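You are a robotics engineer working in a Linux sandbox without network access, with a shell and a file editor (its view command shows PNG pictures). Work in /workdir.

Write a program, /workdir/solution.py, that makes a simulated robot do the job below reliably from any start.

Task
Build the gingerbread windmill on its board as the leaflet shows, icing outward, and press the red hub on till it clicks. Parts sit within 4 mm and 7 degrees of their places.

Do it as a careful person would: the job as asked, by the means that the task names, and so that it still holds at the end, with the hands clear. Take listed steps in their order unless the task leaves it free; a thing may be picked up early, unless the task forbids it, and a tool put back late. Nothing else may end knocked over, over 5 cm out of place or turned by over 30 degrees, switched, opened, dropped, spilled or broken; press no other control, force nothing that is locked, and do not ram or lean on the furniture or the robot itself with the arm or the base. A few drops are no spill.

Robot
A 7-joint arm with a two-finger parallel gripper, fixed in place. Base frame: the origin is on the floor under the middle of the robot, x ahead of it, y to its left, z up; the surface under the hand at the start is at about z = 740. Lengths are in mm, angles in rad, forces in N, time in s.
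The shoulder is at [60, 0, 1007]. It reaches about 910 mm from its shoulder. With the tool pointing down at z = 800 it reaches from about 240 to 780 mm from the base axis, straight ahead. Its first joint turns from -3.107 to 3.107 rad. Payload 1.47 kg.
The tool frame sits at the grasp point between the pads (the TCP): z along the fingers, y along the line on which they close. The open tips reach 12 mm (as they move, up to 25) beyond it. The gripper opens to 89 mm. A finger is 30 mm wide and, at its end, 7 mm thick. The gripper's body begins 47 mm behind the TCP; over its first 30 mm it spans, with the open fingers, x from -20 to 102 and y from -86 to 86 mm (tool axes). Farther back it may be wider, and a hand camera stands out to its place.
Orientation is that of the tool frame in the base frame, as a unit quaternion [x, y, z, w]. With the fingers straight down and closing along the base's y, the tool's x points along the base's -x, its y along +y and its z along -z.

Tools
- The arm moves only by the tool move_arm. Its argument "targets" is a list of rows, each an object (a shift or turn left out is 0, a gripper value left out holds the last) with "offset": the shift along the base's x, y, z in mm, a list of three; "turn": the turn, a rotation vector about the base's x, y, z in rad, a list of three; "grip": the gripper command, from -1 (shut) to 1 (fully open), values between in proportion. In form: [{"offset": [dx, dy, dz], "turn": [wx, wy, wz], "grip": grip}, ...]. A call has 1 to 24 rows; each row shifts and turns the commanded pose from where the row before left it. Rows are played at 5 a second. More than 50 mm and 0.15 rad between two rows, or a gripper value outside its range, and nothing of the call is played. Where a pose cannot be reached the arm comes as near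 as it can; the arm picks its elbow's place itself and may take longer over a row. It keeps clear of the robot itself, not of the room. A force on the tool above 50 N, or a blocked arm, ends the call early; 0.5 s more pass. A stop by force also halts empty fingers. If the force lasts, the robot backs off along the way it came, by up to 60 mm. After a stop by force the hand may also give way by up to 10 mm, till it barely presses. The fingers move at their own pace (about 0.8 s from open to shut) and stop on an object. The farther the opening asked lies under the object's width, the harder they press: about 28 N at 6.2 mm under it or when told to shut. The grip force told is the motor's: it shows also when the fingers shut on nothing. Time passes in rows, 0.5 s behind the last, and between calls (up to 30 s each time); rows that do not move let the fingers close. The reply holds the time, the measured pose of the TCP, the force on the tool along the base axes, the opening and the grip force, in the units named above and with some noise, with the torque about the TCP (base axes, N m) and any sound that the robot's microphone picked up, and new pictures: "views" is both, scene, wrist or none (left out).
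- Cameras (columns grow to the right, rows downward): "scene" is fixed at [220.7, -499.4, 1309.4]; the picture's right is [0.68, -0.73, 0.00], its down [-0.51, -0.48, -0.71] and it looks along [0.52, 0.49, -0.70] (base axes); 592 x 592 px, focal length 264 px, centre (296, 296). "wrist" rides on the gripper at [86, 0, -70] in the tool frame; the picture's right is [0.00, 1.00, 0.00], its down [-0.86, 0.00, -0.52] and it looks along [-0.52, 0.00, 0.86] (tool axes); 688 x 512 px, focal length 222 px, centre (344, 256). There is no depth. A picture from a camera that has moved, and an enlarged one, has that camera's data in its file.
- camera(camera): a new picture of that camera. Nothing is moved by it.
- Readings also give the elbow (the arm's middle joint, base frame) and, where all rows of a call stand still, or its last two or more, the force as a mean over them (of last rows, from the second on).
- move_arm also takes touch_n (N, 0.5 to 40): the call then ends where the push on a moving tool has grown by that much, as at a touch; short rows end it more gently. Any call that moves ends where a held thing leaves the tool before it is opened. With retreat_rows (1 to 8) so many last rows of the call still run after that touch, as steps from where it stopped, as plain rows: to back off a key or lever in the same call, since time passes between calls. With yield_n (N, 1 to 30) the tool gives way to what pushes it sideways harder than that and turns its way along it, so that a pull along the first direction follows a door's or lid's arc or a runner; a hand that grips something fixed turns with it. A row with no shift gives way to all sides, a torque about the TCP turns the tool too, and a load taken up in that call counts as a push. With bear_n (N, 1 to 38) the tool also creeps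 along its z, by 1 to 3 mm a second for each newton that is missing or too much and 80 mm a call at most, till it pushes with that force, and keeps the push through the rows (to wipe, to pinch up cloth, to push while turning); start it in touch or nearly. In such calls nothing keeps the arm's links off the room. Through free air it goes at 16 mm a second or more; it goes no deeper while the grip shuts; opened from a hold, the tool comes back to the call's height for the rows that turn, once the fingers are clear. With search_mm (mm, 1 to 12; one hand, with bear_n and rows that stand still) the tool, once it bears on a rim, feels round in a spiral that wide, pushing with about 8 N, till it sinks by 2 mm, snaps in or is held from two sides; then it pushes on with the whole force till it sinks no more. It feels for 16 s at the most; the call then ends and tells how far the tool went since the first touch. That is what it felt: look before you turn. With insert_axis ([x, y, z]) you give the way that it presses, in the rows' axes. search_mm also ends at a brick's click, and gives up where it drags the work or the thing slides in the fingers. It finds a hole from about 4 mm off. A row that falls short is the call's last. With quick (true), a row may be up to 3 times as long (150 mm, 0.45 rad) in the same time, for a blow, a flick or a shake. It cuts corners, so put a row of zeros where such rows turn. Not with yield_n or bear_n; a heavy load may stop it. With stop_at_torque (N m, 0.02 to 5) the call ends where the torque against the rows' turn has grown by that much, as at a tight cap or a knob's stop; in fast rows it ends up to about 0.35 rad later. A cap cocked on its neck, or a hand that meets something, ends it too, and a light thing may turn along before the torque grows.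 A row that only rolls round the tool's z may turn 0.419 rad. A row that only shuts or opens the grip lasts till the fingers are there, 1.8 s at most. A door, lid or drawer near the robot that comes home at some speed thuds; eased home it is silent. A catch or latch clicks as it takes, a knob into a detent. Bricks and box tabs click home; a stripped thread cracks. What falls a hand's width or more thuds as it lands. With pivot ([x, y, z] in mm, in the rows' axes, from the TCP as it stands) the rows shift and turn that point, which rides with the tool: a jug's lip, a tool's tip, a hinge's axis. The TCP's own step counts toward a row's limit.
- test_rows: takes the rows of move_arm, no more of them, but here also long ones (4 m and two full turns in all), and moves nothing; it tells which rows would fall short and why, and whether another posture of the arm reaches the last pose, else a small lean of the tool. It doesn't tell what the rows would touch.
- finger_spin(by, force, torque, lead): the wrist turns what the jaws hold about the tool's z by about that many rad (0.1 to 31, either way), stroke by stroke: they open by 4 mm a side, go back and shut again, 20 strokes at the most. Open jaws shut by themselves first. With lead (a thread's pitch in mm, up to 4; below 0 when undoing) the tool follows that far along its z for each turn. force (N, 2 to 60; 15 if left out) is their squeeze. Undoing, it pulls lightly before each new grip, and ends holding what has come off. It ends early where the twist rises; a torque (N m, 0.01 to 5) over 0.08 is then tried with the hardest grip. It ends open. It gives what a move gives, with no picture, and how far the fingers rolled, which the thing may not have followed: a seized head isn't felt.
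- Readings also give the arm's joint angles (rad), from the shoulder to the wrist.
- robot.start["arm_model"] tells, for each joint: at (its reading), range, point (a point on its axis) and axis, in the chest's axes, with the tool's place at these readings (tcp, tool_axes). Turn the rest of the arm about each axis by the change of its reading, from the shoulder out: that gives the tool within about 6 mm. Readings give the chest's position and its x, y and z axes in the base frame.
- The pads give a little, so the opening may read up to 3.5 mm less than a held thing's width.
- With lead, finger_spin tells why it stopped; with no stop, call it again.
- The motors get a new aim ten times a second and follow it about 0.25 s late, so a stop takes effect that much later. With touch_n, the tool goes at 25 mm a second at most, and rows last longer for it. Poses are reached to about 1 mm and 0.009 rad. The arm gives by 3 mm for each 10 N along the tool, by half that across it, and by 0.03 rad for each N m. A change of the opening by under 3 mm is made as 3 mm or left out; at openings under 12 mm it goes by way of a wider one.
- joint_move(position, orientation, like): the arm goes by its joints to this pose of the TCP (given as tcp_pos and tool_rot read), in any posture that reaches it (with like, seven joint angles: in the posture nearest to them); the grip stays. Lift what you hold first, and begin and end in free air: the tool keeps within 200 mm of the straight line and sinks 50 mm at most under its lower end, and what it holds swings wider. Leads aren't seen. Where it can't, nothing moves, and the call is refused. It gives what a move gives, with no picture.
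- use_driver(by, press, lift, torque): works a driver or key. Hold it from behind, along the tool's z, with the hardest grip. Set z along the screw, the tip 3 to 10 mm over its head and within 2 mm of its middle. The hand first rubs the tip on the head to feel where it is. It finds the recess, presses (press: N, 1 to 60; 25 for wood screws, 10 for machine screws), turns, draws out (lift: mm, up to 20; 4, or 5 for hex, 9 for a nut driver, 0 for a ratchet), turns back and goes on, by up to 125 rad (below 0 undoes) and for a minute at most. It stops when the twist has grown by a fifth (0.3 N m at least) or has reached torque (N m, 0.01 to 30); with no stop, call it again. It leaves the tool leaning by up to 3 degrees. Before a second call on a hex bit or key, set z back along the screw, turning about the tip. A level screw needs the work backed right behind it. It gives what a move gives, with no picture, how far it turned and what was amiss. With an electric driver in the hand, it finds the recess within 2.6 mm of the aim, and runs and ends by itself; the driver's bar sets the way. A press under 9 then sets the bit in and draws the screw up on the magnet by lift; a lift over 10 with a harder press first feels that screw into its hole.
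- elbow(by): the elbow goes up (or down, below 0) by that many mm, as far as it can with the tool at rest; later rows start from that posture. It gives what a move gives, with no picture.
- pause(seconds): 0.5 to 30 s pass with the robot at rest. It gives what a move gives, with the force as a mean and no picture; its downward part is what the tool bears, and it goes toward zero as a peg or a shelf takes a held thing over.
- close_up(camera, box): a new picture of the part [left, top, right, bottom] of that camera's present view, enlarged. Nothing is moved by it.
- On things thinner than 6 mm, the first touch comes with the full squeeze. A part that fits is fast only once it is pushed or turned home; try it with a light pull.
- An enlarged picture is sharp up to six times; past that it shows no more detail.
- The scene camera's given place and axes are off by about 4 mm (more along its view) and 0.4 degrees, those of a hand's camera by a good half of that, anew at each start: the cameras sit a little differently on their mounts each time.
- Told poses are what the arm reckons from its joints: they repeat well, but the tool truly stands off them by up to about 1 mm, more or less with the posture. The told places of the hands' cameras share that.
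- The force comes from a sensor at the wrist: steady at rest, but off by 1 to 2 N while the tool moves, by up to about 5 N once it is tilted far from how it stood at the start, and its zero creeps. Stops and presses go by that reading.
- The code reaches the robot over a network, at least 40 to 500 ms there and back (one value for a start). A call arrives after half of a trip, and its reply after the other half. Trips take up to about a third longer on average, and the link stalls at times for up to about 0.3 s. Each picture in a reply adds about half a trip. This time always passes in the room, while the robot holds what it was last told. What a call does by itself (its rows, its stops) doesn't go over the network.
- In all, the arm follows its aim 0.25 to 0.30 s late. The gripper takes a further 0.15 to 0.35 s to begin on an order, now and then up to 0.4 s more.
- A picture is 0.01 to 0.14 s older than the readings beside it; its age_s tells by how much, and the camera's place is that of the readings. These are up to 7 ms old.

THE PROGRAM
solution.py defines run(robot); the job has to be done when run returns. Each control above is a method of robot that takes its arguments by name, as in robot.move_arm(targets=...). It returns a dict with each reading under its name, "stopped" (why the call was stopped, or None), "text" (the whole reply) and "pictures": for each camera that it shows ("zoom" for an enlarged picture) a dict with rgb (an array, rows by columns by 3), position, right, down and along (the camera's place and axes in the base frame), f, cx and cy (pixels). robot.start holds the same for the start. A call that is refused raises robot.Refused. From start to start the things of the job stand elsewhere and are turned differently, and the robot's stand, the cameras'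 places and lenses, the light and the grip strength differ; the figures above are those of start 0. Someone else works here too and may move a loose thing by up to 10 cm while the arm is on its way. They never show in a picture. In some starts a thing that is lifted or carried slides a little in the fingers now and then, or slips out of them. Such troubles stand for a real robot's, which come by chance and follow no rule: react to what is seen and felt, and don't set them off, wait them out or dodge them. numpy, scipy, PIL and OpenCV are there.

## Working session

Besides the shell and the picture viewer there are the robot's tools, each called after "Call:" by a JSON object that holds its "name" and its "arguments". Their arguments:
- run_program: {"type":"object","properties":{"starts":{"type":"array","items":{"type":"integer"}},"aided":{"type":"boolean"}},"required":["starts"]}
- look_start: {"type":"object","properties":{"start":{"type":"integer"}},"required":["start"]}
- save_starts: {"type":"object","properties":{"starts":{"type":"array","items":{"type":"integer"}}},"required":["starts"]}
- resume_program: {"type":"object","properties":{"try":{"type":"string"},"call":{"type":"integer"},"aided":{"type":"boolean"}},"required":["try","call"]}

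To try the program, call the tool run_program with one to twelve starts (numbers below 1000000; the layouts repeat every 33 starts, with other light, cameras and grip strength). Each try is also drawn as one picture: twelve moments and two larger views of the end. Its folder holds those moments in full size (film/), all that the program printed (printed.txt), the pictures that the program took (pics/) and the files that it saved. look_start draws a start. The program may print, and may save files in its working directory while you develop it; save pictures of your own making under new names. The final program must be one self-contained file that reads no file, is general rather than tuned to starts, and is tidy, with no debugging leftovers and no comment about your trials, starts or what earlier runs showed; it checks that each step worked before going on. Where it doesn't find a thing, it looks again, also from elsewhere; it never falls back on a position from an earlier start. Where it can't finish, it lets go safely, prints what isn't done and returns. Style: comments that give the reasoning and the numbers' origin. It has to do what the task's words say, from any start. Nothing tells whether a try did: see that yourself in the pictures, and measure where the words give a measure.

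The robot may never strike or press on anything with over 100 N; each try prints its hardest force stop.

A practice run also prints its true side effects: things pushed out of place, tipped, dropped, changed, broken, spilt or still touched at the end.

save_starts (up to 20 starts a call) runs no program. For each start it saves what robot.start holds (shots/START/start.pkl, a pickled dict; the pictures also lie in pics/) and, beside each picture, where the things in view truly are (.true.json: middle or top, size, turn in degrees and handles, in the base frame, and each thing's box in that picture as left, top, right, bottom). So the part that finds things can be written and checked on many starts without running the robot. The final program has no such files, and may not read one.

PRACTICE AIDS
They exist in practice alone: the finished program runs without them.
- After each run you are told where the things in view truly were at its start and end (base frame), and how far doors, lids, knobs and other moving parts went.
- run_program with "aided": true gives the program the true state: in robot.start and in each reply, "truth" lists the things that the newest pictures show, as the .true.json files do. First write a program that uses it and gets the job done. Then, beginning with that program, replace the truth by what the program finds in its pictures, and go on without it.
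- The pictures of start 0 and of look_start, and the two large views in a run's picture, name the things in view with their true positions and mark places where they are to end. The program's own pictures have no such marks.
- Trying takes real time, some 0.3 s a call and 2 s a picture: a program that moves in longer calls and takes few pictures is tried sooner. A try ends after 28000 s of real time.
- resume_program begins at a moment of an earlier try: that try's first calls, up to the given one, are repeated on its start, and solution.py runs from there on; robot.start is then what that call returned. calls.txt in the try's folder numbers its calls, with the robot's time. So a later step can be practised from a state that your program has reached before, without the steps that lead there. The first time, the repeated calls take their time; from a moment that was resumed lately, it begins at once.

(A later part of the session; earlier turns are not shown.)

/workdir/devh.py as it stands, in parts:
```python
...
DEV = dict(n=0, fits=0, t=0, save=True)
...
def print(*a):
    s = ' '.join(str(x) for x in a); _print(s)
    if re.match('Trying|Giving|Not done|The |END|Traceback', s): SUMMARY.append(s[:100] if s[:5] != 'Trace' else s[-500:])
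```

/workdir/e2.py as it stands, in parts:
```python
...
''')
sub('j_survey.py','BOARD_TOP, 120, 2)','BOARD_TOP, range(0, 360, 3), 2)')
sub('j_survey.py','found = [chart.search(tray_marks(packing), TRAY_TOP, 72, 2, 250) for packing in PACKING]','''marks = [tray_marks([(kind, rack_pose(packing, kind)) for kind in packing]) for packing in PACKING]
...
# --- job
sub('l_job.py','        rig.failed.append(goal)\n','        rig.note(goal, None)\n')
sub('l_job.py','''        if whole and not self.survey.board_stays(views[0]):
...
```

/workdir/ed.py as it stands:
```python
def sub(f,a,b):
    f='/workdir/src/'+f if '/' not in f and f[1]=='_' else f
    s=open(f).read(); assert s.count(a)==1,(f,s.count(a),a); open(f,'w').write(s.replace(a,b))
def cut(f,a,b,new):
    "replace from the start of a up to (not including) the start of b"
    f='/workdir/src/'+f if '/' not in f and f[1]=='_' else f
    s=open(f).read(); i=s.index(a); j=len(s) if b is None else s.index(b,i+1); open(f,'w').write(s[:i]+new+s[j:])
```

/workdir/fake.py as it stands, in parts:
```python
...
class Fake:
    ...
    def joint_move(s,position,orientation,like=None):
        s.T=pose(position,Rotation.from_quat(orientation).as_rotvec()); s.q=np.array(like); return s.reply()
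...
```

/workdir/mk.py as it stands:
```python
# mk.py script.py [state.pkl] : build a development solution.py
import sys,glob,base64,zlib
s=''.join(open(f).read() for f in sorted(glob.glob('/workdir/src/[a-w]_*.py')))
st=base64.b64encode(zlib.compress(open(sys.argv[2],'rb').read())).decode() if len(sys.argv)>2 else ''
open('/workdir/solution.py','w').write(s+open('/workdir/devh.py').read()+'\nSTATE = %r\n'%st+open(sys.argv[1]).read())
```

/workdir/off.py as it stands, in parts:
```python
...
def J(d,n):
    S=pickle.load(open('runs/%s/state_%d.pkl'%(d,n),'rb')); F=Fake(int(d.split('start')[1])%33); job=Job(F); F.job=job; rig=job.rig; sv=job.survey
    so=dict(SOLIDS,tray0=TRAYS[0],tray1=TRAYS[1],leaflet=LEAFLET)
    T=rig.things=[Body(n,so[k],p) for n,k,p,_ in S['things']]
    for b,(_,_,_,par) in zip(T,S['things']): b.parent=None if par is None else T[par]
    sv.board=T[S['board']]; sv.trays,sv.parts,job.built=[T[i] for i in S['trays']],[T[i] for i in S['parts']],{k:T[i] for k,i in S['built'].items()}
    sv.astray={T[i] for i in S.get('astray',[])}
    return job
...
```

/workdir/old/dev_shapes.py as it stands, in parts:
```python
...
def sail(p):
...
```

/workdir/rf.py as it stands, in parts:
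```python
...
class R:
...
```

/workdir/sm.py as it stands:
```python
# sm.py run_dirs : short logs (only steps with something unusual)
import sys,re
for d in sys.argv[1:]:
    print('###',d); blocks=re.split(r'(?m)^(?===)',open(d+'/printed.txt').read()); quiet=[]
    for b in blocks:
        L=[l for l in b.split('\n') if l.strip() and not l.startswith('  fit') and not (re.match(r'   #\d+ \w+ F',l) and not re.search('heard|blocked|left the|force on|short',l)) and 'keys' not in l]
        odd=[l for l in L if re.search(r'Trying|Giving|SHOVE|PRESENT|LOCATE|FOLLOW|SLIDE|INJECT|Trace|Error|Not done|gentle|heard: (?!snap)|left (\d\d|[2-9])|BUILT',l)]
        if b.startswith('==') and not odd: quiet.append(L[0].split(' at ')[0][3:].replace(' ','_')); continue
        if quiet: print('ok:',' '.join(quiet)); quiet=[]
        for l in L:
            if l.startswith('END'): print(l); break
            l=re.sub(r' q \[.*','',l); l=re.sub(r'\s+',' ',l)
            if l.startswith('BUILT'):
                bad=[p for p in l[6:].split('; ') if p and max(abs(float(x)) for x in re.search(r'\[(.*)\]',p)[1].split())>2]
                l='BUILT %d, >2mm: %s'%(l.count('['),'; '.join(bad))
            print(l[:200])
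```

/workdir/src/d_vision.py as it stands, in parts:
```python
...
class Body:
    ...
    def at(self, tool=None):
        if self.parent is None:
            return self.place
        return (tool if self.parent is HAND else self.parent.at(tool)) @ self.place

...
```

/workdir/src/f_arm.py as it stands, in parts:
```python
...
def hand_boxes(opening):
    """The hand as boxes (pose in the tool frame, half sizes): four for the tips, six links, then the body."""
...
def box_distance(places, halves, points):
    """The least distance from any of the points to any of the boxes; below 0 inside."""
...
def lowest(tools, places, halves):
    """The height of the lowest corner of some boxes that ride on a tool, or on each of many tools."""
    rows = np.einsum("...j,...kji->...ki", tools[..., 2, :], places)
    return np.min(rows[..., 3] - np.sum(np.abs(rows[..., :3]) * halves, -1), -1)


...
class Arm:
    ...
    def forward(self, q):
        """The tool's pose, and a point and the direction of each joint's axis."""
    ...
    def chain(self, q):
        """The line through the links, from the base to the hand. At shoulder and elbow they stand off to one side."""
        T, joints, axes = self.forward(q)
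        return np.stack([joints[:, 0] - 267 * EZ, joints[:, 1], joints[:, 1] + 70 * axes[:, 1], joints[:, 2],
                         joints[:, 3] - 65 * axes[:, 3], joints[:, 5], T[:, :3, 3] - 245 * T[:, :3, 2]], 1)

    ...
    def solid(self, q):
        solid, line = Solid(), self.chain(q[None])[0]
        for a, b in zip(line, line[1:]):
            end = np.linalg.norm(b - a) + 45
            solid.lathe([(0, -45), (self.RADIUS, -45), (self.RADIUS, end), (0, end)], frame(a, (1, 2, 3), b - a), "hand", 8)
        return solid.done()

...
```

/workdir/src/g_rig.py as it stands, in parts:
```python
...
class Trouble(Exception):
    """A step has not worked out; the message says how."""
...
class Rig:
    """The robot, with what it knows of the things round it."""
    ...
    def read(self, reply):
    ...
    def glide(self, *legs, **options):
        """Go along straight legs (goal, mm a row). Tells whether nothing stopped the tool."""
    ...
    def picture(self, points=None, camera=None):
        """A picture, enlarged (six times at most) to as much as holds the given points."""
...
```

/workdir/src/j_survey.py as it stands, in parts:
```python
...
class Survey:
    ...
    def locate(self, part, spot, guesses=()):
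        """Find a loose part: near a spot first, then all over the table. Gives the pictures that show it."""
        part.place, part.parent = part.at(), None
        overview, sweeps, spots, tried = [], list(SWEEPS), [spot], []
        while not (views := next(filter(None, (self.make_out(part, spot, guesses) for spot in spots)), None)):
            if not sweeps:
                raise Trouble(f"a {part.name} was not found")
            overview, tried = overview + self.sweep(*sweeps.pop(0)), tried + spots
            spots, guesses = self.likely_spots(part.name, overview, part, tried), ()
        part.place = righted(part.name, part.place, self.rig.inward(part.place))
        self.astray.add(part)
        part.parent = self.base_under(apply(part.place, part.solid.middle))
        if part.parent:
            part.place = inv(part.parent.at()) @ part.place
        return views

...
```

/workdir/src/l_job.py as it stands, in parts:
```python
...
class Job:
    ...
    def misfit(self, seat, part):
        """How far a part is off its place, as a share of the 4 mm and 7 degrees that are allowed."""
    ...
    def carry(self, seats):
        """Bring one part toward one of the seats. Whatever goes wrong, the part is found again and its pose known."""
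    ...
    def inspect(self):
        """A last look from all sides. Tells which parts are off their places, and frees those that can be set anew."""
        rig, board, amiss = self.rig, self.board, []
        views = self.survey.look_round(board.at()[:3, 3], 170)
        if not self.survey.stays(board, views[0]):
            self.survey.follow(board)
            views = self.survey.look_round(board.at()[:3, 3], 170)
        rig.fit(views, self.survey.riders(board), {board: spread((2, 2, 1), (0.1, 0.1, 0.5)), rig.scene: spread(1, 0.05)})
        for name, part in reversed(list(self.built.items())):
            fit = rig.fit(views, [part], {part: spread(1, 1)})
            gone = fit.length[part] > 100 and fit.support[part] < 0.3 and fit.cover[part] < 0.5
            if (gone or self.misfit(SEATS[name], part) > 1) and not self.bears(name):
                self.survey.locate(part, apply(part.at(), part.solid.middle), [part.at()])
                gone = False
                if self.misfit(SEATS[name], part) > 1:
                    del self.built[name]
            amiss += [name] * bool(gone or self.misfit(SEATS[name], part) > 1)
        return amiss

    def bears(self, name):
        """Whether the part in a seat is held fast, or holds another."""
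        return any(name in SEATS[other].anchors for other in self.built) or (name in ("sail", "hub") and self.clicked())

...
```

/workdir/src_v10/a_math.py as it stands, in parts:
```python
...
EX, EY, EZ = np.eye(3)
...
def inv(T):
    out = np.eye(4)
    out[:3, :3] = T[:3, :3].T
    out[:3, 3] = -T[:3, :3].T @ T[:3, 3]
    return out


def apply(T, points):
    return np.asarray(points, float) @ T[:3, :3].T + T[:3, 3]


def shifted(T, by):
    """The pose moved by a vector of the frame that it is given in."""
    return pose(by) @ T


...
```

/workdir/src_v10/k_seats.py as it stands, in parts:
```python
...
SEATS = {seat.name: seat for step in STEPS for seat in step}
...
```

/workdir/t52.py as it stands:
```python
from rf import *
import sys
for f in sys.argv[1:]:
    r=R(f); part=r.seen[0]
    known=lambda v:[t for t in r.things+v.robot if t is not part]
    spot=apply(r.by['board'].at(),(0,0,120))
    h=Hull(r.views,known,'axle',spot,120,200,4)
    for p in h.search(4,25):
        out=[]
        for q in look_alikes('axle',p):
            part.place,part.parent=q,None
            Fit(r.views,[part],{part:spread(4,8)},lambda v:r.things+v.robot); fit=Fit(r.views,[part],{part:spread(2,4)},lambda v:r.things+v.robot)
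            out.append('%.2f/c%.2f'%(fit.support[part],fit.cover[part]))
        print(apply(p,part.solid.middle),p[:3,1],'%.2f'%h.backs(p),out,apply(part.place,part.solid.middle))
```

```bash
cd /workdir && for r in 046_start12 050_start43; do grep -A3 "LOCATE axle" runs/$r/printed.txt | cut -c1-150 | head -8; done; grep -A400 "LOCATE axle" runs/046_start12/printed.txt | grep -m1 "found at";  grep -A400 "LOCATE axle" runs/050_start43/printed.txt | grep -m1 "found at"
```

```text
 LOCATE axle near [ 347. -377.  841.] #182
  fit61 #194 axle[-0.8 -0.6 -3.0 -0.7 34.3 -1.4] | sup axle 0.88/1260 c0.82 0.6s
  fit62 #194 axle[-0.1 -0.0 0.0 0.1 -1.3 0.1] | sup axle 0.88/1269 c0.82 0.6s
  fit63 #194 axle[0.7 -0.6 -3.0 -0.2 2.6 -1.4] | sup axle 0.88/1271 c0.82 0.6s
--
 LOCATE axle near [ 362. -404.  758.] #204
  fit74 #216 axle[-2.4 0.3 1.1 1.1 13.7 -0.9] | sup axle 0.88/1266 c0.82 0.6s
  fit75 #216 axle[-0.0 0.0 -0.0 -0.0 0.5 -0.0] | sup axle 0.88/1267 c0.82 0.6s
 LOCATE axle near [397.  36. 875.] #759
  fit420 #769 axle[-3.5 -0.4 -6.2 1.2 8.7 0.0] | sup axle 0.22/944 c0.45 0.5s
  fit423 #769 axle[-0.2 -6.4 -0.0 0.1 1.8 0.1] | sup axle 0.78/963 c0.83 0.5s
  fit424 #769 axle[-0.0 -0.0 -0.0 0.0 0.2 0.0] | sup axle 0.77/963 c0.83 0.5s
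   found at [ 362. -405.  758.] y [ 0.98 -0.19 -0.06] z [-0.03 -0.45  0.89] tray
   found at [391.  36. 874.] y [ 0.98 -0.07  0.18] z [-0.19 -0.02  0.98] board
```

```bash
cd /workdir && sed -i "s/spot=apply(r.by\['board'\].at(),(0,0,120))/spot=apply(part.at(),part.solid.middle)/" t52.py && python3 t52.py runs/046_start12/fit061.pkl runs/050_start43/fit420.pkl; python3 - <<'E'
from ed import *
sub('j_survey.py','raise Trouble(f"a {part.name} was not found")','raise Trouble(f"no {part.name} was found")')
cut('l_job.py','''            if (gone or self.misfit(SEATS[name], part) > 1) and not self.bears(name):''','''            amiss += [name]''','''            if (gone or self.misfit(SEATS[name], part) > 1) and not self.bears(name):
                self.survey.locate(part, apply(part.at(), part.solid.middle), [part.at()])
                gone = False
                if self.misfit(SEATS[name], part) > 1:
                    del self.built[name]
''')
E
python3 mk.py s4.py runs/052_start43/state_266.pkl
```

```text
[ 360.81 -406.12  755.66] [ 0.98 -0.17 -0.07] 5.62 ['0.88/c0.81', '0.87/c0.81', '0.87/c0.81'] [ 361.9  -404.62  757.51]
[ 357.74 -413.84  752.52] [ 0.75 -0.61 -0.26] 2.69 ['0.87/c0.81', '0.47/c0.75', '0.77/c0.84'] [ 361.72 -405.16  756.37]
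[ 412.37 -413.62  748.21] [-0.98  0.13  0.14] 1.87 ['0.57/c0.55', '0.44/c0.55', '0.61/c0.53'] [ 405.13 -413.03  754.58]
[ 323.78 -429.26  747.22] [-0.3  -0.92 -0.26] 1.29 ['0.33/c0.55', '0.33/c0.54', '0.30/c0.53'] [ 319.09 -427.67  751.32]
[390.85  34.73 875.15] [ 0.97 -0.05  0.23] 3.38 ['0.76/c0.82', '0.77/c0.82', '0.76/c0.82'] [391.01  36.41 874.28]
[377.83  55.89 846.2 ] [ 0.74  0.34 -0.58] 2.11 ['0.28/c0.51', '0.28/c0.52', '0.27/c0.52'] [379.78  50.18 849.06]
[381.63  20.04 854.73] [ 0.8  -0.44 -0.41] 1.85 ['0.46/c0.61', '0.40/c0.61', '0.39/c0.57'] [388.13  27.02 863.96]
[335.36  56.51 881.71] [-0.4   0.67  0.63] 1.62 ['0.27/c0.63', '0.26/c0.67', '0.26/c0.66'] [332.86  56.94 878.42]
```

Call:
{"name": "resume_program", "arguments": {"try": "052_start43", "call": 266}}

```text
start 43: the program ran to its end; ended at 2544 s after 908 calls; force stops 0; side effects: none; picture: runs/053_start43/film.png
truly, at the start (base frame, mm): iced windmill board middle [390.0, 38.0, 750.0], turned -93.0 degrees; gingerbread wall middle [471.0, 436.0, 798.0], turned -93.0 degrees; gingerbread gable middle [556.0, 445.0, 823.0], turned -93.0 degrees; gingerbread roof middle [464.0, 286.0, 785.0], turned -93.0 degrees; forked gingerbread tree middle [387.0, 465.0, 784.0], turned -93.0 degrees; pointed gingerbread tree middle [382.0, 365.0, 794.0], turned -93.0 degrees; gingerbread fence middle [378.0, 265.0, 769.0], turned -93.0 degrees; marzipan sack middle [413.0, 537.0, 759.0], turned 33.0 degrees; gingerbread wall middle [532.0, -213.0, 798.0], turned -89.0 degrees; gingerbread gable middle [536.0, -368.0, 823.0], turned -89.0 degrees; gingerbread roof middle [451.0, -370.0, 785.0], turned -89.0 degrees; forked gingerbread tree middle [447.0, -220.0, 784.0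], turned -89.0 degrees; pointed gingerbread tree middle [366.0, -392.0, 794.0], turned -89.0 degrees; gingerbread fence middle [286.0, -384.0, 769.0], turned -89.0 degrees; marzipan sack middle [291.0, 421.0, 767.0], turned -156.0 degrees; gingerbread sail cross middle [548.0, 279.0, 822.0], turned -93.0 degrees
truly, at the end (base frame, mm): iced windmill board middle [390.0, 38.0, 750.0], turned -93.0 degrees; gingerbread wall middle [419.0, 2.0, 804.0], turned -3.0 degrees; gingerbread gable middle [457.0, 35.0, 829.0], turned 87.0 degrees; gingerbread roof middle [423.0, 69.0, 881.0], turned 177.0 degrees; forked gingerbread tree middle [441.0, 143.0, 790.0], turned -93.0 degrees; pointed gingerbread tree middle [442.0, 143.0, 800.0], turned 177.0 degrees; gingerbread fence middle [321.0, 145.0, 775.0], turned -93.0 degrees; marzipan sack middle [307.0, 12.0, 773.0], turned 58.0 degrees; gingerbread wall middle [423.0, 70.0, 804.0], turned 177.0 degrees; gingerbread gable middle [385.0, 39.0, 829.0], turned -93.0 degrees; gingerbread roof middle [420.0, 5.0, 882.0], turned -3.0 degrees; forked gingerbread tree middle [429.0, -73.0, 790.0], turned -93.0 degrees; pointed gingerbread tree middle [428.0, -73.0, 800.0], turned -3.0 degrees; gingerbread fence middle [310.0, -61.0, 775.0], turned -93.0 degrees; marzipan sack middle [310.0, 73.0, 773.0], turned -42.0 degrees; gingerbread sail cross middle [356.0, 42.0, 871.0], turned -93.0 degrees
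: the arm was stopped (stopped in row 4: the force on the tool changed by as much as was
Trying again: the sail may have slid in the fingers
Trying again: the sail may have slid in the fingers
Trying again: the sail is not seen where it was set down
Trying again: the hub is not seen where it was set down
Trying again: the hub is not seen where it was set down
Trying again: the hub may have slid in the fingers
Trying again: the hub is not seen where it was set down
Trying again: the roof slipped out of the fingers
The windmill is built, and the hub has clicked.
END call 1168 t 2543.5
```

```bash
cd /workdir; python3 sm.py runs/053_start43 | cut -c1-170 | head -120
```

```text
### runs/053_start43
== sail at call 267 t 545
 take sail w7 g 0.34 at [-36.39 0. 57.37] depth 34 cost 0.01 tilt 15
 put sail cost 0.08 tilt 105
Trying again: the axle is no longer in its place
 PRESENT
 left -0.0 open 6.8
== inspect at call 311 t 632
 LOCATE axle near [403. 37. 870.] #323
 found at [382. 38. 873.] y [ 0.98 -0.05 0.19] z [-0.19 -0. 0.98] board
== axle at call 334 t 676
 take axle w24 g 1.10 at [ -0. -21.31 20.38] depth 20 cost 1.91 tilt 9
 put axle cost 0.42 tilt 20
Trying again: the axle may have slid in the fingers
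 PRESENT
 left 0.3 open 23.7
== sail at call 377 t 768
 take sail w7 g 0.34 at [-36.39 0. 57.37] depth 34 cost 0.01 tilt 15
 put sail cost 0.08 tilt 105
Trying again: the arm was stopped (stopped in row 4: the force on the tool changed by as much as was asked; the commanded pose now lies on the row's line, as far along as
 PRESENT
Trying again: the arm was stopped (stopped in row 4: the force on the tool changed by as much as was asked; the commanded pose now lies on the row's line, as far along as
 PRESENT
Trying again: the arm was stopped (stopped in row 4: the force on the tool changed by as much as was asked; the commanded pose now lies on the row's line, as far along as
 PRESENT
 left 30.5 open 6.4
 PRESENT
 left 0.2 open 6.4
== sail at call 459 t 928
 take sail w7 g 0.34 at [-36.39 0. 57.37] depth 34 cost 0.01 tilt 15
 put sail cost 0.08 tilt 105
Trying again: the sail may have slid in the fingers
 PRESENT
Trying again: the sail may have slid in the fingers
 PRESENT
 left 1.0 open 6.4
Trying again: the sail is not seen where it was set down
 LOCATE sail near [353. 43. 871.] #512
 found at [354. 43. 871.] y [ 1. -0.06 0.02] z [-0.02 0. 1. ] board
ok: hub
== hub at call 555 t 1120
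 take hub w24 g 0.35 at [ -0. -20.92 14.96] depth 20 cost 0.24 tilt 10
 put hub cost 0.40 tilt 41
 left -0.5 open 23.7
Trying again: the hub is not seen where it was set down
 LOCATE hub near [340. 44. 871.] #585
 found at [340. 43. 871.] y [ 0.98 -0.18 0.01] z [-0.02 -0.05 1. ] board
== hub at call 599 t 1229
 take hub w24 g 0.66 at [ -0. -23.87 14.44] depth 20 cost 0.63 tilt 38
 put hub cost 0.44 tilt 41
 left 0.2 open 24.1
Trying again: the hub is not seen where it was set down
 LOCATE hub near [340. 44. 870.] #629
 found at [339. 44. 871.] y [ 0.98 -0.21 -0.01] z [-0. -0.05 1. ] board
ok: inspect
== hub at call 654 t 1363
 take hub w24 g 0.54 at [ -0. -24.62 12.64] depth 19 cost 1.30 tilt 46
 put hub cost 1.87 tilt 49
Trying again: the hub may have slid in the fingers
 PRESENT
 left 1.3 open 23.7
Trying again: the hub is not seen where it was set down
 LOCATE hub near [339. 44. 872.] #698
 found at [339. 43. 871.] y [ 0.99 -0.14 0.01] z [-0.01 -0.04 1. ] board
ok: roof
== right roof at call 757 t 1595
 take roof w7 g 0.06 at [ 0. 0. 73.] depth 26 cost 0.00 tilt 0
 #769 move_arm F [1.9 0. 0.1] open 0.0 stopped in row 8: the held thing left the tool; the commanded pose is now the measured one
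Trying again: the roof slipped out of the fingers
 LOCATE roof near [ 451. -370. 816.] #771
 found at [ 450. -368. 785.] y [1. 0.03 0. ] z [-0. -0. 1.] tray
ok: right_roof stick fork right_fork point right_point fence
== right fence at call 1007 t 2131
 take fence w7 g 0.55 at [24.98 0. 43.27] depth 26 cost 0.33 tilt 30
 put right fence cost 0.25 tilt 30
 left 0.2 open 6.0
 LOCATE sack near [290. 421. 740.] #1037
 found at [290. 421. 767.] y [-0.07 1. -0. ] z [0. 0. 1.] tray
 LOCATE sack near [408. 533. 740.] #1060
 found at [412. 536. 759.] y [-0.03 1. 0. ] z [ 0. -0. 1.] None
== sack at call 1081 t 2336
 take sack w28 g 0.94 at [ 3.86 0. 35.72] depth 30 cost 0.03 tilt 40
 gentle 26.9 open 26.8 grip 0.4 True
 put left sack cost 1.22 tilt 40
 left -0.7 open 26.8
== right sack at call 1116 t 2417
 take sack w28 g 0.76 at [12.42 0. 34.12] depth 27 cost 0.01 tilt 20
 gentle 26.9 open 27.2 grip 1.1 True
 put right sack cost 1.94 tilt 20
 left -1.0 open 27.2
== inspect at call 1154 t 2503
The windmill is built, and the hub has clicked.
BUILT 18, >2mm: sail [-2.1 0.1 -1.7] 1
END call 1168 t 2543.5
```

```bash
cd /workdir && sed -n '/== sail at call 377/,/== hub/p' runs/053_start43/printed.txt | cut -c1-190 | grep -v "sup sail 0.[0-9]*/[0-9]* c[0-9.]* [0-9.]*s$" | head -64
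```

```text
== sail at call 377 t 768
 take sail w7 g 0.34 at [-36.39   0.    57.37] depth 34 cost 0.01 tilt 15 q [ 0.58  0.44 -0.04  1.69 -0.21  1.17 -0.89]
  fit50 #382 tray[-0.2 0.2 0.5 -0.0 -0.0 -0.1] | sup tray 0.72/1283 c0.97 sail 0.89/478 c0.78 0.3s
  fit51 #385 tray[0.2 0.3 0.1 -0.1 -0.1 -0.0] | sup tray 0.56/1063 c0.97 sail 0.86/345 c0.85 0.3s
 put sail cost 0.08 tilt 105 q [-0.79  0.58 -0.03  2.27  0.9   2.03  0.22]
  fit52 #395 board[0.8 -0.5 -0.0 0.0 -0.0 0.2] | sup board 0.00/0 c0.00 gable 0.00/0 c0.00 0.1s
  fit53 #395 hold[-0.4 0.1 0.4 -0.0 0.5 0.1] | sup sail 0.89/1943 c0.82 board 0.85/1541 c0.97 0.7s
   #396 move_arm F [-3.  -0.5  2.8] open 6.4 stopped in row 4: TOUCH
Trying again: the arm was stopped (stopped in row 4: the force on the tool changed by as much as was asked; the commanded pose now lies on the row's line, as far along as the tool got)
 PRESENT
  fit56 #401 gable[-0.6 1.0 -0.0 0.4 -0.0 -0.1]; hold[0.1 0.1 0.5 -0.1 -0.1 -0.2] | sup sail 0.87/2187 c0.82 board 0.80/2050 c0.97 0.6s
  fit59 #405 board[1.2 -0.6 0.2 0.0 -0.0 0.3] | sup board 0.00/0 c0.00 gable 0.00/0 c0.00 0.1s
  fit60 #405 hold[-0.2 0.0 -0.0 0.0 0.0 0.1] | sup sail 0.89/1948 c0.82 board 0.85/1554 c0.97 0.7s
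   #406 move_arm F [-3.9  0.2  3.5] open 6.4 stopped in row 4: TOUCH
Trying again: the arm was stopped (stopped in row 4: the force on the tool changed by as much as was asked; the commanded pose now lies on the row's line, as far along as the tool got)
 PRESENT
  fit63 #411 hold[0.2 0.0 0.2 -0.1 -0.1 -0.1] | sup sail 0.87/2195 c0.83 board 0.81/2059 c0.97 0.6s
  fit66 #415 board[1.0 -0.8 0.3 0.0 0.0 0.3] | sup board 0.00/0 c0.00 gable 0.00/0 c0.00 0.1s
  fit67 #415 hold[-0.2 0.0 -0.1 0.2 0.1 0.0] | sup sail 0.89/1949 c0.81 board 0.84/1541 c0.97 0.7s
   #416 move_arm F [-3.6 -0.4  3.2] open 6.4 stopped in row 4: TOUCH
Trying again: the arm was stopped (stopped in row 4: the force on the tool changed by as much as was asked; the commanded pose now lies on the row's line, as far along as the tool got)
 PRESENT
  fit70 #421 hold[0.1 0.0 0.2 -0.2 -0.0 -0.0] | sup sail 0.87/2184 c0.82 board 0.81/2065 c0.97 0.6s
  fit73 #425 board[1.4 -0.7 0.4 0.0 0.0 0.4] | sup board 0.00/0 c0.00 gable 0.00/0 c0.00 0.1s
  fit74 #425 hold[-0.2 -0.0 -0.1 0.1 0.0 0.1] | sup sail 0.89/1949 c0.81 board 0.85/1548 c0.97 0.7s
   #426 move_arm F [-4.9 -0.8  3.9] open 6.4 None
   #427 pause F [-4.3 -0.4  4.2] open 6.4 None
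  fit77 #429 gable[0.1 0.1 -0.4 -0.9 -0.1 -0.0]; hold[-0.1 0.0 -0.3 -0.1 0.0 0.1] | sup sail 0.87/1982 c0.81 board 0.88/1769 c0.99 0.8s
   #430 move_arm F [-10.   -0.5   6.3] open 6.8 None
   #431 move_arm F [-7.  -0.5  4.7] open 6.4 stopped in row 3: TOUCH
   #432 move_arm F [-5.5 -0.4  4.5] open 6.4 stopped in row 2: TOUCH
   left 30.5 open 6.4
   #433 move_arm F [-4.8  0.   4.7] open 6.4 None
 PRESENT
  fit80 #438 scene[-0.9 0.2 -0.4 -0.0 -0.0 -0.0]; gable[-0.1 0.1 -0.0 0.9 0.3 0.1]; hold[0.1 0.0 0.6 -0.0 -0.2 -0.2] | sup sail 0.87/2195 c0.81 board 0.83/2084 c0.97 0.7s
  fit83 #445 tray[-0.2 -0.4 0.2 -0.0 0.0 -0.0] | sup tray 0.76/905 c0.97 roof 0.99/170 c0.95 0.3s
  fit84 #445 scene[-0.0 -0.8 1.8 -0.0 0.1 -0.1]; hold[0.1 -0.0 -0.7 0.2 0.1 -0.1] | sup sail 0.87/2219 c0.80 tray 0.62/2234 c0.91 0.6s
  fit87 #449 scene[-1.0 -0.9 0.5 -0.0 0.0 -0.1]; hold[0.3 0.1 -0.4 0.1 0.0 -0.0] | sup sail 0.90/2098 c0.79 tray 0.54/2111 c0.92 0.6s
   left 0.2 open 6.4
  fit90 #458 sail[0.7 -0.0 0.0 -0.1 -0.2 -0.0] | sup sail 0.92/2493 c0.80 tray 0.49/2257 c0.93 0.6s
== sail at call 459 t 928
 take sail w7 g 0.34 at [-36.39   0.    57.37] depth 34 cost 0.01 tilt 15 q [ 0.58  0.44 -0.04  1.7  -0.22  1.16 -0.88]
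  fit93 #464 tray[0.1 -0.3 0.5 -0.0 0.0 -0.0] | sup tray 0.67/1281 c0.97 sail 0.84/468 c0.76 0.3s
  fit94 #467 tray[-0.3 0.3 -0.0 -0.1 -0.0 -0.0] | sup tray 0.55/1069 c0.97 sail 0.91/349 c0.83 0.3s
 put sail cost 0.08 tilt 105 q [-0.79  0.59 -0.02  2.27  0.9   2.03  0.23]
  fit95 #477 board[2.2 -0.0 0.5 -0.0 0.0 0.6] | sup board 0.00/0 c0.00 gable 0.00/0 c0.00 0.1s
  fit96 #477 scene[0.8 1.3 -1.0 0.0 -0.0 0.1]; axle[-1.6 0.1 -0.2 0.3 0.0 -0.3]; hold[-0.5 -0.1 0.4 -0.0 2.5 0.2] | sup sail 0.89/1914 c0.82 board 0.83/1553 c0.99 0.6s
Trying again: the sail may have slid in the fingers
 PRESENT
  fit99 #481 hold[0.2 0.2 0.4 -0.0 -0.1 -0.2] | sup sail 0.87/2191 c0.82 board 0.81/2075 c0.99 0.6s
  fit102 #486 board[-1.1 -0.4 1.2 -0.0 0.0 0.2] | sup board 0.63/1147 c0.97 gable 0.79/323 c0.90 0.3s
  fit103 #486 board[-1.0 -0.4 0.9 -0.0 0.0 0.1]; scene[0.0 0.2 -1.1 0.0 -0.0 -0.0]; hold[2.8 0.0 0.4 0.2 3.0 -0.1] | sup sail 0.88/1644 c0.85 board 0.76/2689 c0.98 0.8s
Trying again: the sail may have slid in the fingers
 PRESENT
  fit106 #490 hold[0.3 0.1 -0.2 0.1 -0.1 -0.1] | sup sail 0.87/2629 c0.83 board 0.77/4198 c0.98 0.7s
  fit109 #494 board[0.3 -0.2 0.2 -0.0 -0.0 0.1] | sup board 0.59/1040 c0.97 gable 0.76/244 c0.91 0.3s
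  fit110 #494 hold[-0.5 -0.1 0.6 -0.1 0.2 0.1] | sup sail 0.88/1587 c0.86 board 0.73/2638 c0.98 0.8s
  fit113 #498 hold[0.2 0.1 -0.1 -0.0 -0.0 0.0] | sup sail 0.88/1594 c0.85 board 0.79/2479 c0.98 0.8s
   #500 move_arm F [-0.2  0.3 -1.5] open 6.4 stopped in row 3: TOUCH
   #501 move_arm F [-0.3  0.4 -1.6] open 6.4 stopped in row 3: TOUCH
   #502 move_arm F [-0.2  0.3 -1.7] open 6.4 stopped in row 2: TOUCH
   #504 move_arm F [ 0.8  0.6 -1.7] open 6.4 stopped in row 3: TOUCH
   left 1.0 open 6.4
  fit116 #512 axle[1.1 -0.6 0.1 0.5 0.0 -0.6]; sail[0.2 -0.8 -0.6 0.7 -0.0 0.4] | sup sail 0.85/2227 c0.85 board 0.83/3884 c0.98 0.8s
```

View /workdir/runs/053_start43/fit077.jpg

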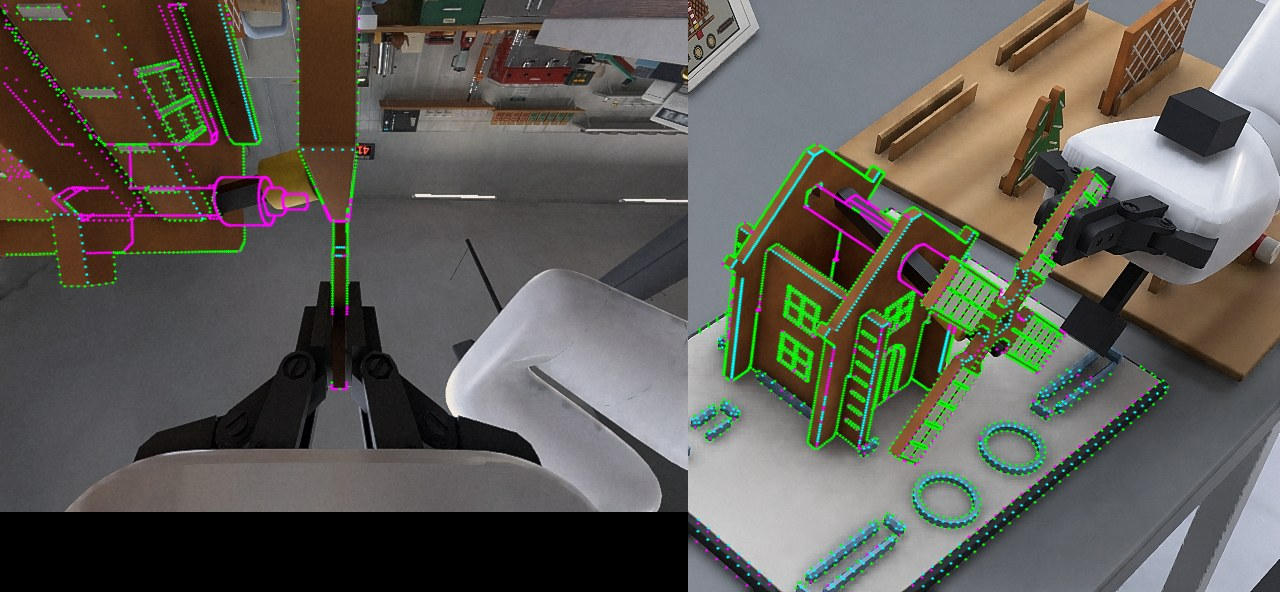

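```bash
cd /workdir && sed -n '1,/^class Arm/p' src/f_arm.py; cat > t53.py <<'E'
from rf import *
r=R('runs/053_start43/fit077.pkl'); T=r.views[0].tool; print(T)
pl,hv=hand_boxes(6)
for b in r.things:
    if b.parent is r.by['hold']: continue
    P=apply(inv(T)@b.at(),b.solid.cloud)
    d=[box_distance(pl[[k]],hv[[k]],P) for k in range(len(pl))]
    if min(d)<40: print(b.name,np.round(d,0))
for k in range(len(pl)): print(k,(T@pl[k])[:3,3],hv[k],lowest(T,pl[[k]],hv[[k]]))
E
python3 t53.py
```

```text
# ------------------------------------------------------------- hand and arm

def reach_of_tips(opening):
    """How far the tips stand beyond the TCP: the fingers swing outward and back as they open."""
    return float(np.interp(opening, (20, 45, 70, 89), (25, 23.5, 18, 12)))


@functools.lru_cache(maxsize=None)
def hand_boxes(opening):
    """The hand as boxes (pose in the tool frame, half sizes): four for the tips, six links, then the body."""
    def box(x, y, z):
        low, high = np.sort([x, y, z], 1).T
        return pose((low + high) / 2), (high - low) / 2

    def link(a, b, half_width):
        a, b = np.r_[0, a], np.r_[0, b]
        return frame((a + b) / 2, EX, b - a), np.array([half_width, 7, np.linalg.norm(b - a) / 2 + 5])

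    inner, tip = opening / 2, reach_of_tips(opening)
    boxes = [box((-15, 15), (side * inner, side * (inner + 7)), (tip - 38, tip)) for side in (1, -1)]
    boxes += [box((-8, 8), (side * inner, side * (inner + 13.5)), (tip - 40, tip - 8)) for side in (1, -1)]
    for side in (1, -1):
        knuckle = (side * (inner + 11), tip - 45)
        boxes += [link(knuckle, (side * (inner + 40), tip - 68), 8), link(knuckle, (side * 14, -58), 14),
                  link((side * (inner + 40), tip - 68), (side * 40, -78), 8)]
    boxes += [box((-21, 27), (-51, 51), (-85, -47)), box((-25, 30), (-50, 50), (-120, -85)),
              box((-39, 39), (-26, 26), (-215, -100)), box((-28, 28), (-42, 42), (-215, -100)),
              box((-58, -20), (-16, 16), (-120, -78)), box((30, 80), (-10, 10), (-130, -90)),
              box((68, 108), (-24, 24), (-105, -61))]
    return np.array([T for T, _ in boxes]), np.array([half for _, half in boxes])


@functools.lru_cache(maxsize=None)
def hand_solid(opening, whole):
    """The hand as it hides things; its own camera sees no more than the fingers and the body's front."""
    solid = Solid()
    for T, half in list(zip(*hand_boxes(opening)))[:None if whole else 11]:
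        solid.box(*np.c_[-half, half], "hand", T)
    return solid.done()


def box_distance(places, halves, points):
    """The least distance from any of the points to any of the boxes; below 0 inside."""
    if len(points) == 0:
        return np.inf
    back = places[:, :3, :3].transpose(0, 2, 1)
    beyond = np.abs(back @ points.T - back @ places[:, :3, 3:]) - halves[..., None]
    deepest = beyond.max(1).min()
    return float(deepest if deepest < 0 else np.sqrt(np.sum(np.maximum(beyond, 0) ** 2, 1).min()))


def lowest(tools, places, halves):
    """The height of the lowest corner of some boxes that ride on a tool, or on each of many tools."""
    rows = np.einsum("...j,...kji->...ki", tools[..., 2, :], places)
    return np.min(rows[..., 3] - np.sum(np.abs(rows[..., :3]) * halves, -1), -1)


def clearance(solid, place, points):
    """The same for the box round a solid."""
    return box_distance((place @ pose(solid.middle))[None], (solid.high - solid.low)[None] / 2, points)


class Arm:
[[  0.    -1.     0.06 318.2 ]
 [  0.27   0.06   0.96 -14.5 ]
 [ -0.96   0.01   0.27 907.3 ]
 [  0.     0.     0.     1.  ]]
board [129. 129. 135. 135. 129. 117. 119. 130. 116. 120.  98.  88.  79.  90. 138.  38.  14.]
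gable [ 64.  51.  67.  49.  76.  74. 106.  45.  51.  44.  34.  66.  85.  82.  99.  84.  50.]
axle [ 42.  37.  51.  44.  74.  71. 104.  63.  61.  81.  83. 120. 134. 135. 132. 127.  97.]
0 [312.09  -8.35 909.03] [15.   3.5 19. ] 889.3657105090019
1 [325.06  -9.13 908.84] [15.   3.5 19. ] 889.1772839896252
2 [308.53 -12.95 907.71] [ 8.    6.75 16.  ] 895.5529531633393
3 [327.99 -14.13 907.43] [ 8.    6.75 16.  ] 895.2703133842742
4 [287.8  -43.01 899.11] [ 8.    7.   23.51] 886.1361566418559
5 [301.8  -51.09 896.86] [14.  7. 24.] 876.7344424735579
6 [273.02 -70.07 891.38] [ 8.    7.   22.56] 877.460361079002
7 [344.69 -46.47 898.29] [ 8.    7.   23.51] 884.9021738205662
8 [329.75 -52.79 896.45] [14.  7. 24.] 876.3286007395157
9 [355.86 -75.09 890.18] [ 8.    7.   22.56] 876.1110120798944
10 [314.1  -77.04 886.39] [24. 51. 19.] 857.3825885849013
11 [ 311.83 -112.22  876.91] [27.5 50.  17.5] 844.9555872630519
12 [ 308.4 -165.7  864.3] [39.  26.  57.5] 810.7091933519579
13 [ 308.4 -165.7  864.3] [28.  42.  57.5] 821.0581655691251
14 [ 311.94 -120.2   917.78] [19. 16. 21.] 893.543312262402
15 [ 311.5  -105.06  824.36] [25. 10. 20.] 794.7102152354632
16 [313.27 -70.12 799.99] [20. 24. 22.] 774.3997126327598
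```

```bash
cd /workdir && cat off.py | head -20; sed -n '/^class Arm/,$p' src/f_arm.py | head -60; cat > t54.py <<'E'
from off import *
from rf import R
r=R('runs/051_start43/fit004.pkl'); sail=r.seen[0]; held=sail.at(np.eye(4))
j=J('050_start43',221); arm=j.rig.arm
a=np.array([0.55,0.36,0.01,1.35,-0.21,1.59,-0.95]); b=np.array([-0.86,-0.28,-0.16,2.41,1.2,2.49,0.99])
house=cKDTree(np.vstack([apply(t.at(),t.solid.cloud) for t in j.built.values()]))
for q in np.linspace(a,b,11):
    T=arm.forward(q[None])[0][0]; P=apply(T@held,sail.solid.cloud); ch=arm.chain(q[None])[0]
    print(T[:3,3].round(),'z',T[:3,2].round(2),'sail low',P[P[:,2].argmin()].round(),'d',house.query(P)[0].min().round(),'arm',house.query(ch)[0].min().round())
E
python3 t54.py
```

```text
# offline job from a saved state: J(run, n)
from fake import *
def J(d,n):
    S=pickle.load(open('runs/%s/state_%d.pkl'%(d,n),'rb')); F=Fake(int(d.split('start')[1])%33); job=Job(F); F.job=job; rig=job.rig; sv=job.survey
    so=dict(SOLIDS,tray0=TRAYS[0],tray1=TRAYS[1],leaflet=LEAFLET)
    T=rig.things=[Body(n,so[k],p) for n,k,p,_ in S['things']]
    for b,(_,_,_,par) in zip(T,S['things']): b.parent=None if par is None else T[par]
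    sv.board=T[S['board']]; sv.trays,sv.parts,job.built=[T[i] for i in S['trays']],[T[i] for i in S['parts']],{k:T[i] for k,i in S['built'].items()}
    sv.astray={T[i] for i in S.get('astray',[])}
    return job
def blockers(job,part,tool,opening):
    return sorted((round(job.rig.hand_room(tool,opening,apply(t.at(),t.solid.cloud),enough=6),1),t.name) for t in job.rig.things if t is not part)[:2]
class Arm:
    """The arm's kinematics, for many postures at once."""

    MARGIN = 0.12       # rad that are kept from the joints' limits
    STRETCH = 0.50      # the least bend of the elbow joint; the arm is fully stretched at about 0.39
    SWING = 1.2         # with the elbow farther round than this, the arm folds against the robot's body
    LEAN_BACK = -0.95   # the elbow stays over the robot's own stand: no camera shows what is behind that
    MAST = (-105, 180)  # where the scene camera's upright mast stands on the robot's stand
    RADIUS = 60         # of the links

    def __init__(self, start):
        model, chest = start["arm_model"], frame(start["chest position"], *np.array(start["chest axes"])[[0, 2]])
        self.at = np.array(model["at"])
        self.low, self.high = (np.array(model["range"]) + (self.MARGIN, -self.MARGIN)).T
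        self.low[[1, 3]] = self.LEAN_BACK, self.STRETCH
        self.points, self.axes = apply(chest, model["point"]), unit(model["axis"]) @ chest[:3, :3].T
        self.tool = chest @ frame(model["tcp"], *np.array(model["tool_axes"])[[0, 2]])
        self.cross = np.cross(np.eye(3), self.axes[:, None])
        self.shoulder = self.points[0]

    def forward(self, q):
        """The tool's pose, and a point and the direction of each joint's axis."""
        angle = (q - self.at)[..., None, None]
        turns = np.eye(3) + np.sin(angle) * self.cross + (1 - np.cos(angle)) * (self.cross @ self.cross)
        T = np.tile(np.eye(4), (len(q), 1, 1))
        points, axes = np.empty((2, len(q), 7, 3))
        for k, point in enumerate(self.points):
            R = T[:, :3, :3]
            points[:, k], axes[:, k] = R @ point + T[:, :3, 3], R @ self.axes[k]
            T[:, :3, :3] = R @ turns[:, k]
            T[:, :3, 3] = points[:, k] - T[:, :3, :3] @ point
        return T @ self.tool, points, axes

    def chain(self, q):
        """The line through the links, from the base to the hand. At shoulder and elbow they stand off to one side."""
        T, joints, axes = self.forward(q)
        return np.stack([joints[:, 0] - 267 * EZ, joints[:, 1], joints[:, 1] + 70 * axes[:, 1], joints[:, 2],
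                         joints[:, 3] - 65 * axes[:, 3], joints[:, 5], T[:, :3, 3] - 245 * T[:, :3, 2]], 1)

    def off_mast(self, q):
        """How far that line is from the mast. The robot itself keeps 90 mm, by ways that cannot be foreseen."""
        chain = self.chain(q)[..., :2]
        return np.linalg.norm(np.linspace(chain[:, :-1], chain[:, 1:], 5) - self.MAST, axis=-1).min((0, 2))

    def solid(self, q):
        solid, line = Solid(), self.chain(q[None])[0]
        for a, b in zip(line, line[1:]):
            end = np.linalg.norm(b - a) + 45
            solid.lathe([(0, -45), (self.RADIUS, -45), (self.RADIUS, end), (0, end)], frame(a, (1, 2, 3), b - a), "hand", 8)
        return solid.done()

    def follow(self, goals, q, rounds=30):
        """Postures near q that reach the goals, and which of them do (damped least squares)."""
        q, busy = np.clip(q, self.low, self.high), np.arange(len(q))
        for _ in range(rounds):
            T, points, axes = self.forward(q[busy])
            turn = Rotation.from_matrix(goals[busy, :3, :3] @ T[:, :3, :3].transpose(0, 2, 1)).as_rotvec()
            error = np.c_[(goals[busy, :3, 3] - T[:, :3, 3]) / 300, turn]
            size = np.linalg.norm(error, axis=1)
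            J = np.concatenate([np.cross(axes, T[:, None, :3, 3] - points) / 300, axes], 2)
[ 544.  242. 1042.] z [-0.02 -0.26 -0.97] sail low [546. 225. 910.] d 150.0 arm 304.0
[ 516.  175. 1029.] z [-0.24 -0.18 -0.96] sail low [540. 264. 899.] d 83.0 arm 304.0
[ 480.  124. 1024.] z [-0.41 -0.04 -0.91] sail low [515. 204. 891.] d 54.0 arm 304.0
[ 442.   88. 1028.] z [-0.54  0.15 -0.83] sail low [481. 158. 890.] d 53.0 arm 304.0
[ 405.   65. 1039.] z [-0.59  0.36 -0.72] sail low [441. 127. 897.] d 50.0 arm 304.0
[ 374.   51. 1058.] z [-0.58  0.57 -0.58] sail low [401. 110. 913.] d 55.0 arm 300.0
[ 351.   41. 1082.] z [-0.5   0.75 -0.43] sail low [385.  87. 937.] d 54.0 arm 291.0
[ 333.   32. 1112.] z [-0.38  0.89 -0.26] sail low [352.  87. 967.] d 82.0 arm 283.0
[ 319.   20. 1144.] z [-0.23  0.97 -0.08] sail low [ 326.   92. 1006.] d 124.0 arm 275.0
[ 306.    4. 1178.] z [-0.08  0.99  0.1 ] sail low [ 307.   97. 1052.] d 171.0 arm 268.0
[ 290.  -15. 1210.] z [0.05 0.96 0.26] sail low [ 293.  -10. 1100.] d 219.0 arm 262.0
```

```bash
cd /workdir && cat > s10.py <<'E'
def shot(job, name):
    s = job.rig; c = job.built['axle'].at()[:3, 3]
    v = s.picture(c + np.r_[np.eye(3), -np.eye(3)] * 200, s.scene)
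    Image.fromarray(np.uint8(np.clip(v.rgb, 0, 255))).save(name + '.png')
_sw = Rig.swing
def sw(s, g, q, c, d=0):
    if not s.held or d: return _sw(s, g, q, c, d)
    job = DEV['job']; a = s.q.copy(); shot(job, 'z00')
    up = shifted(s.tool, 150 * EZ); s.glide((up, 25)); a2 = s.q.copy()
    def jm(q):
        T = s.arm.forward(q[None])[0][0]
        r = s.robot.joint_move(position=T[:3, 3].tolist(), like=q.tolist(), orientation=Rotation.from_matrix(T[:3, :3]).as_quat().tolist()); s.read(r); print(r['text'][:600])
    jm(q); shot(job, 'z01')
    jm(a2); shot(job, 'z02')
    jm(a); shot(job, 'z03')
    jm(q); shot(job, 'z04')
    raise SystemError('enough')
Rig.swing = sw
def script(job, whole):
    job.carry([SEATS['sail']])
E
python3 mk.py s10.py runs/050_start43/state_221.pkl
```

```text
(no output)
```

Call:
{"name": "resume_program", "arguments": {"try": "050_start43", "call": 221}}

```text
start 43: the program ran to its end; ended at 513 s after 32 calls; force stops 0; side effects: gm sails is still touched; picture: runs/054_start43/film.png
truly, at the start (base frame, mm): iced windmill board middle [390.0, 38.0, 750.0], turned -93.0 degrees; gingerbread wall middle [471.0, 436.0, 798.0], turned -93.0 degrees; gingerbread gable middle [556.0, 445.0, 823.0], turned -93.0 degrees; gingerbread roof middle [464.0, 286.0, 785.0], turned -93.0 degrees; forked gingerbread tree middle [387.0, 465.0, 784.0], turned -93.0 degrees; pointed gingerbread tree middle [382.0, 365.0, 794.0], turned -93.0 degrees; gingerbread fence middle [378.0, 265.0, 769.0], turned -93.0 degrees; marzipan sack middle [413.0, 537.0, 759.0], turned 33.0 degrees; gingerbread wall middle [532.0, -213.0, 798.0], turned -89.0 degrees; gingerbread gable middle [536.0, -368.0, 823.0], turned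 -89.0 degrees; gingerbread roof middle [451.0, -370.0, 785.0], turned -89.0 degrees; forked gingerbread tree middle [447.0, -220.0, 784.0], turned -89.0 degrees; pointed gingerbread tree middle [366.0, -392.0, 794.0], turned -89.0 degrees; gingerbread fence middle [286.0, -384.0, 769.0], turned -89.0 degrees; marzipan sack middle [291.0, 421.0, 767.0], turned -156.0 degrees; gingerbread sail cross middle [548.0, 279.0, 822.0], turned -93.0 degrees
truly, at the end (base frame, mm): iced windmill board middle [390.0, 38.0, 750.0], turned -93.0 degrees; gingerbread wall middle [418.0, 2.0, 804.0], turned -3.0 degrees; gingerbread gable middle [456.0, 33.0, 829.0], turned 87.0 degrees; gingerbread roof middle [464.0, 286.0, 785.0], turned -93.0 degrees; forked gingerbread tree middle [387.0, 465.0, 784.0], turned -93.0 degrees; pointed gingerbread tree middle [382.0, 365.0, 794.0], turned -93.0 degrees; gingerbread fence middle [378.0, 265.0, 769.0], turned -93.0 degrees; marzipan sack middle [413.0, 537.0, 759.0], turned 33.0 degrees; gingerbread wall middle [421.0, 70.0, 804.0], turned 177.0 degrees; gingerbread gable middle [384.0, 37.0, 829.0], turned -93.0 degrees; gingerbread roof middle [451.0, -370.0, 785.0], turned -89.0 degrees; forked gingerbread tree middle [447.0, -220.0, 784.0], turned -89.0 degrees; pointed gingerbread tree middle [366.0, -392.0, 794.0], turned -89.0 degrees; gingerbread fence middle [286.0, -384.0, 769.0], turned -89.0 degrees; marzipan sack middle [291.0, 421.0, 767.0], turned -156.0 degrees; gingerbread sail cross middle [291.0, 44.0, 1174.0], turned 90.0 degrees
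ine 2473, in put
    if self.insert(seat, grasp, stance, wary=attempt == 0):
  File "solution.py", line 2441, in insert
    rig.travel(shifted(stance.berth.pose, stance.berth.out) @ grasp.pose, stance.q, lambda: check(whole=True))
  File "solution.py", line 1086, in travel
    self.swing(*ends[j], cloud)
  File "solution.py", line 2891, in sw
    raise SystemError('enough')
SystemError: enough

END call 253 t 509.6
```

```bash
cd /workdir && grep -v "^  fit" runs/054_start43/printed.txt | head -20 | cut -c1-160; python3 - <<'E'
from PIL import Image
import glob
fs=sorted(glob.glob('runs/054_start43/z*.png')); print(len(fs))
W=Image.new('RGB',(5*340,340))
for i,f in enumerate(fs): W.paste(Image.open(f).resize((340,340)),(i*340,0))
W.save('m.png')
E
```

```text
== sail at call 222 t 455
 take sail w7 g 0.34 at [-36.39   0.    57.37] depth 34 cost 0.01 tilt 15 q [ 0.58  0.44 -0.05  1.7  -0.22  1.16 -0.88]
 put sail cost 0.08 tilt 105 q [-0.79  0.59 -0.02  2.26  0.9   2.04  0.23]
   #238 move_arm keys {'out of reach, approached as far as the arm can': 'row 6 (row 6: the arm is stretched; short by 23.0 mm and 0.0 rad)'}
   #238 move_arm F [ 0.7  0.2 -1.2] open 6.8 out of reach, approached as far as the arm can: row 6 (row 6: the arm is stretched; short by 23.0 mm and 0.0 rad)
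t: 491.1
tcp_pos: [288.5, -13.8, 1210.3]
tool_rot: [-0.418, 0.438, 0.548, 0.577]
ft_force: [-1.8, -0.8, 1.3]
torque: [-0.47, 0.06, -0.25]
opening: 6.8
finger_force: 25.3
joint angles: [-0.838, -0.283, -0.178, 2.412, 1.197, 2.489, 0.984]
elbow: [32.1, 17.0, 1303.1]
chest position: [0.0, -0.1, 1006.9]
chest axes: [[1.0, 0.0, 0.0], [0.0, 1.0, 0.0], [0.0, 0.0, 1.0]]
t: 497.8
tcp_pos: [545.9, 243.2, 1172.5]
tool_rot: [0.717, 0.685, -0.09, 0.093]
ft_force: [0.4, 0.1, -1.2]
5
```

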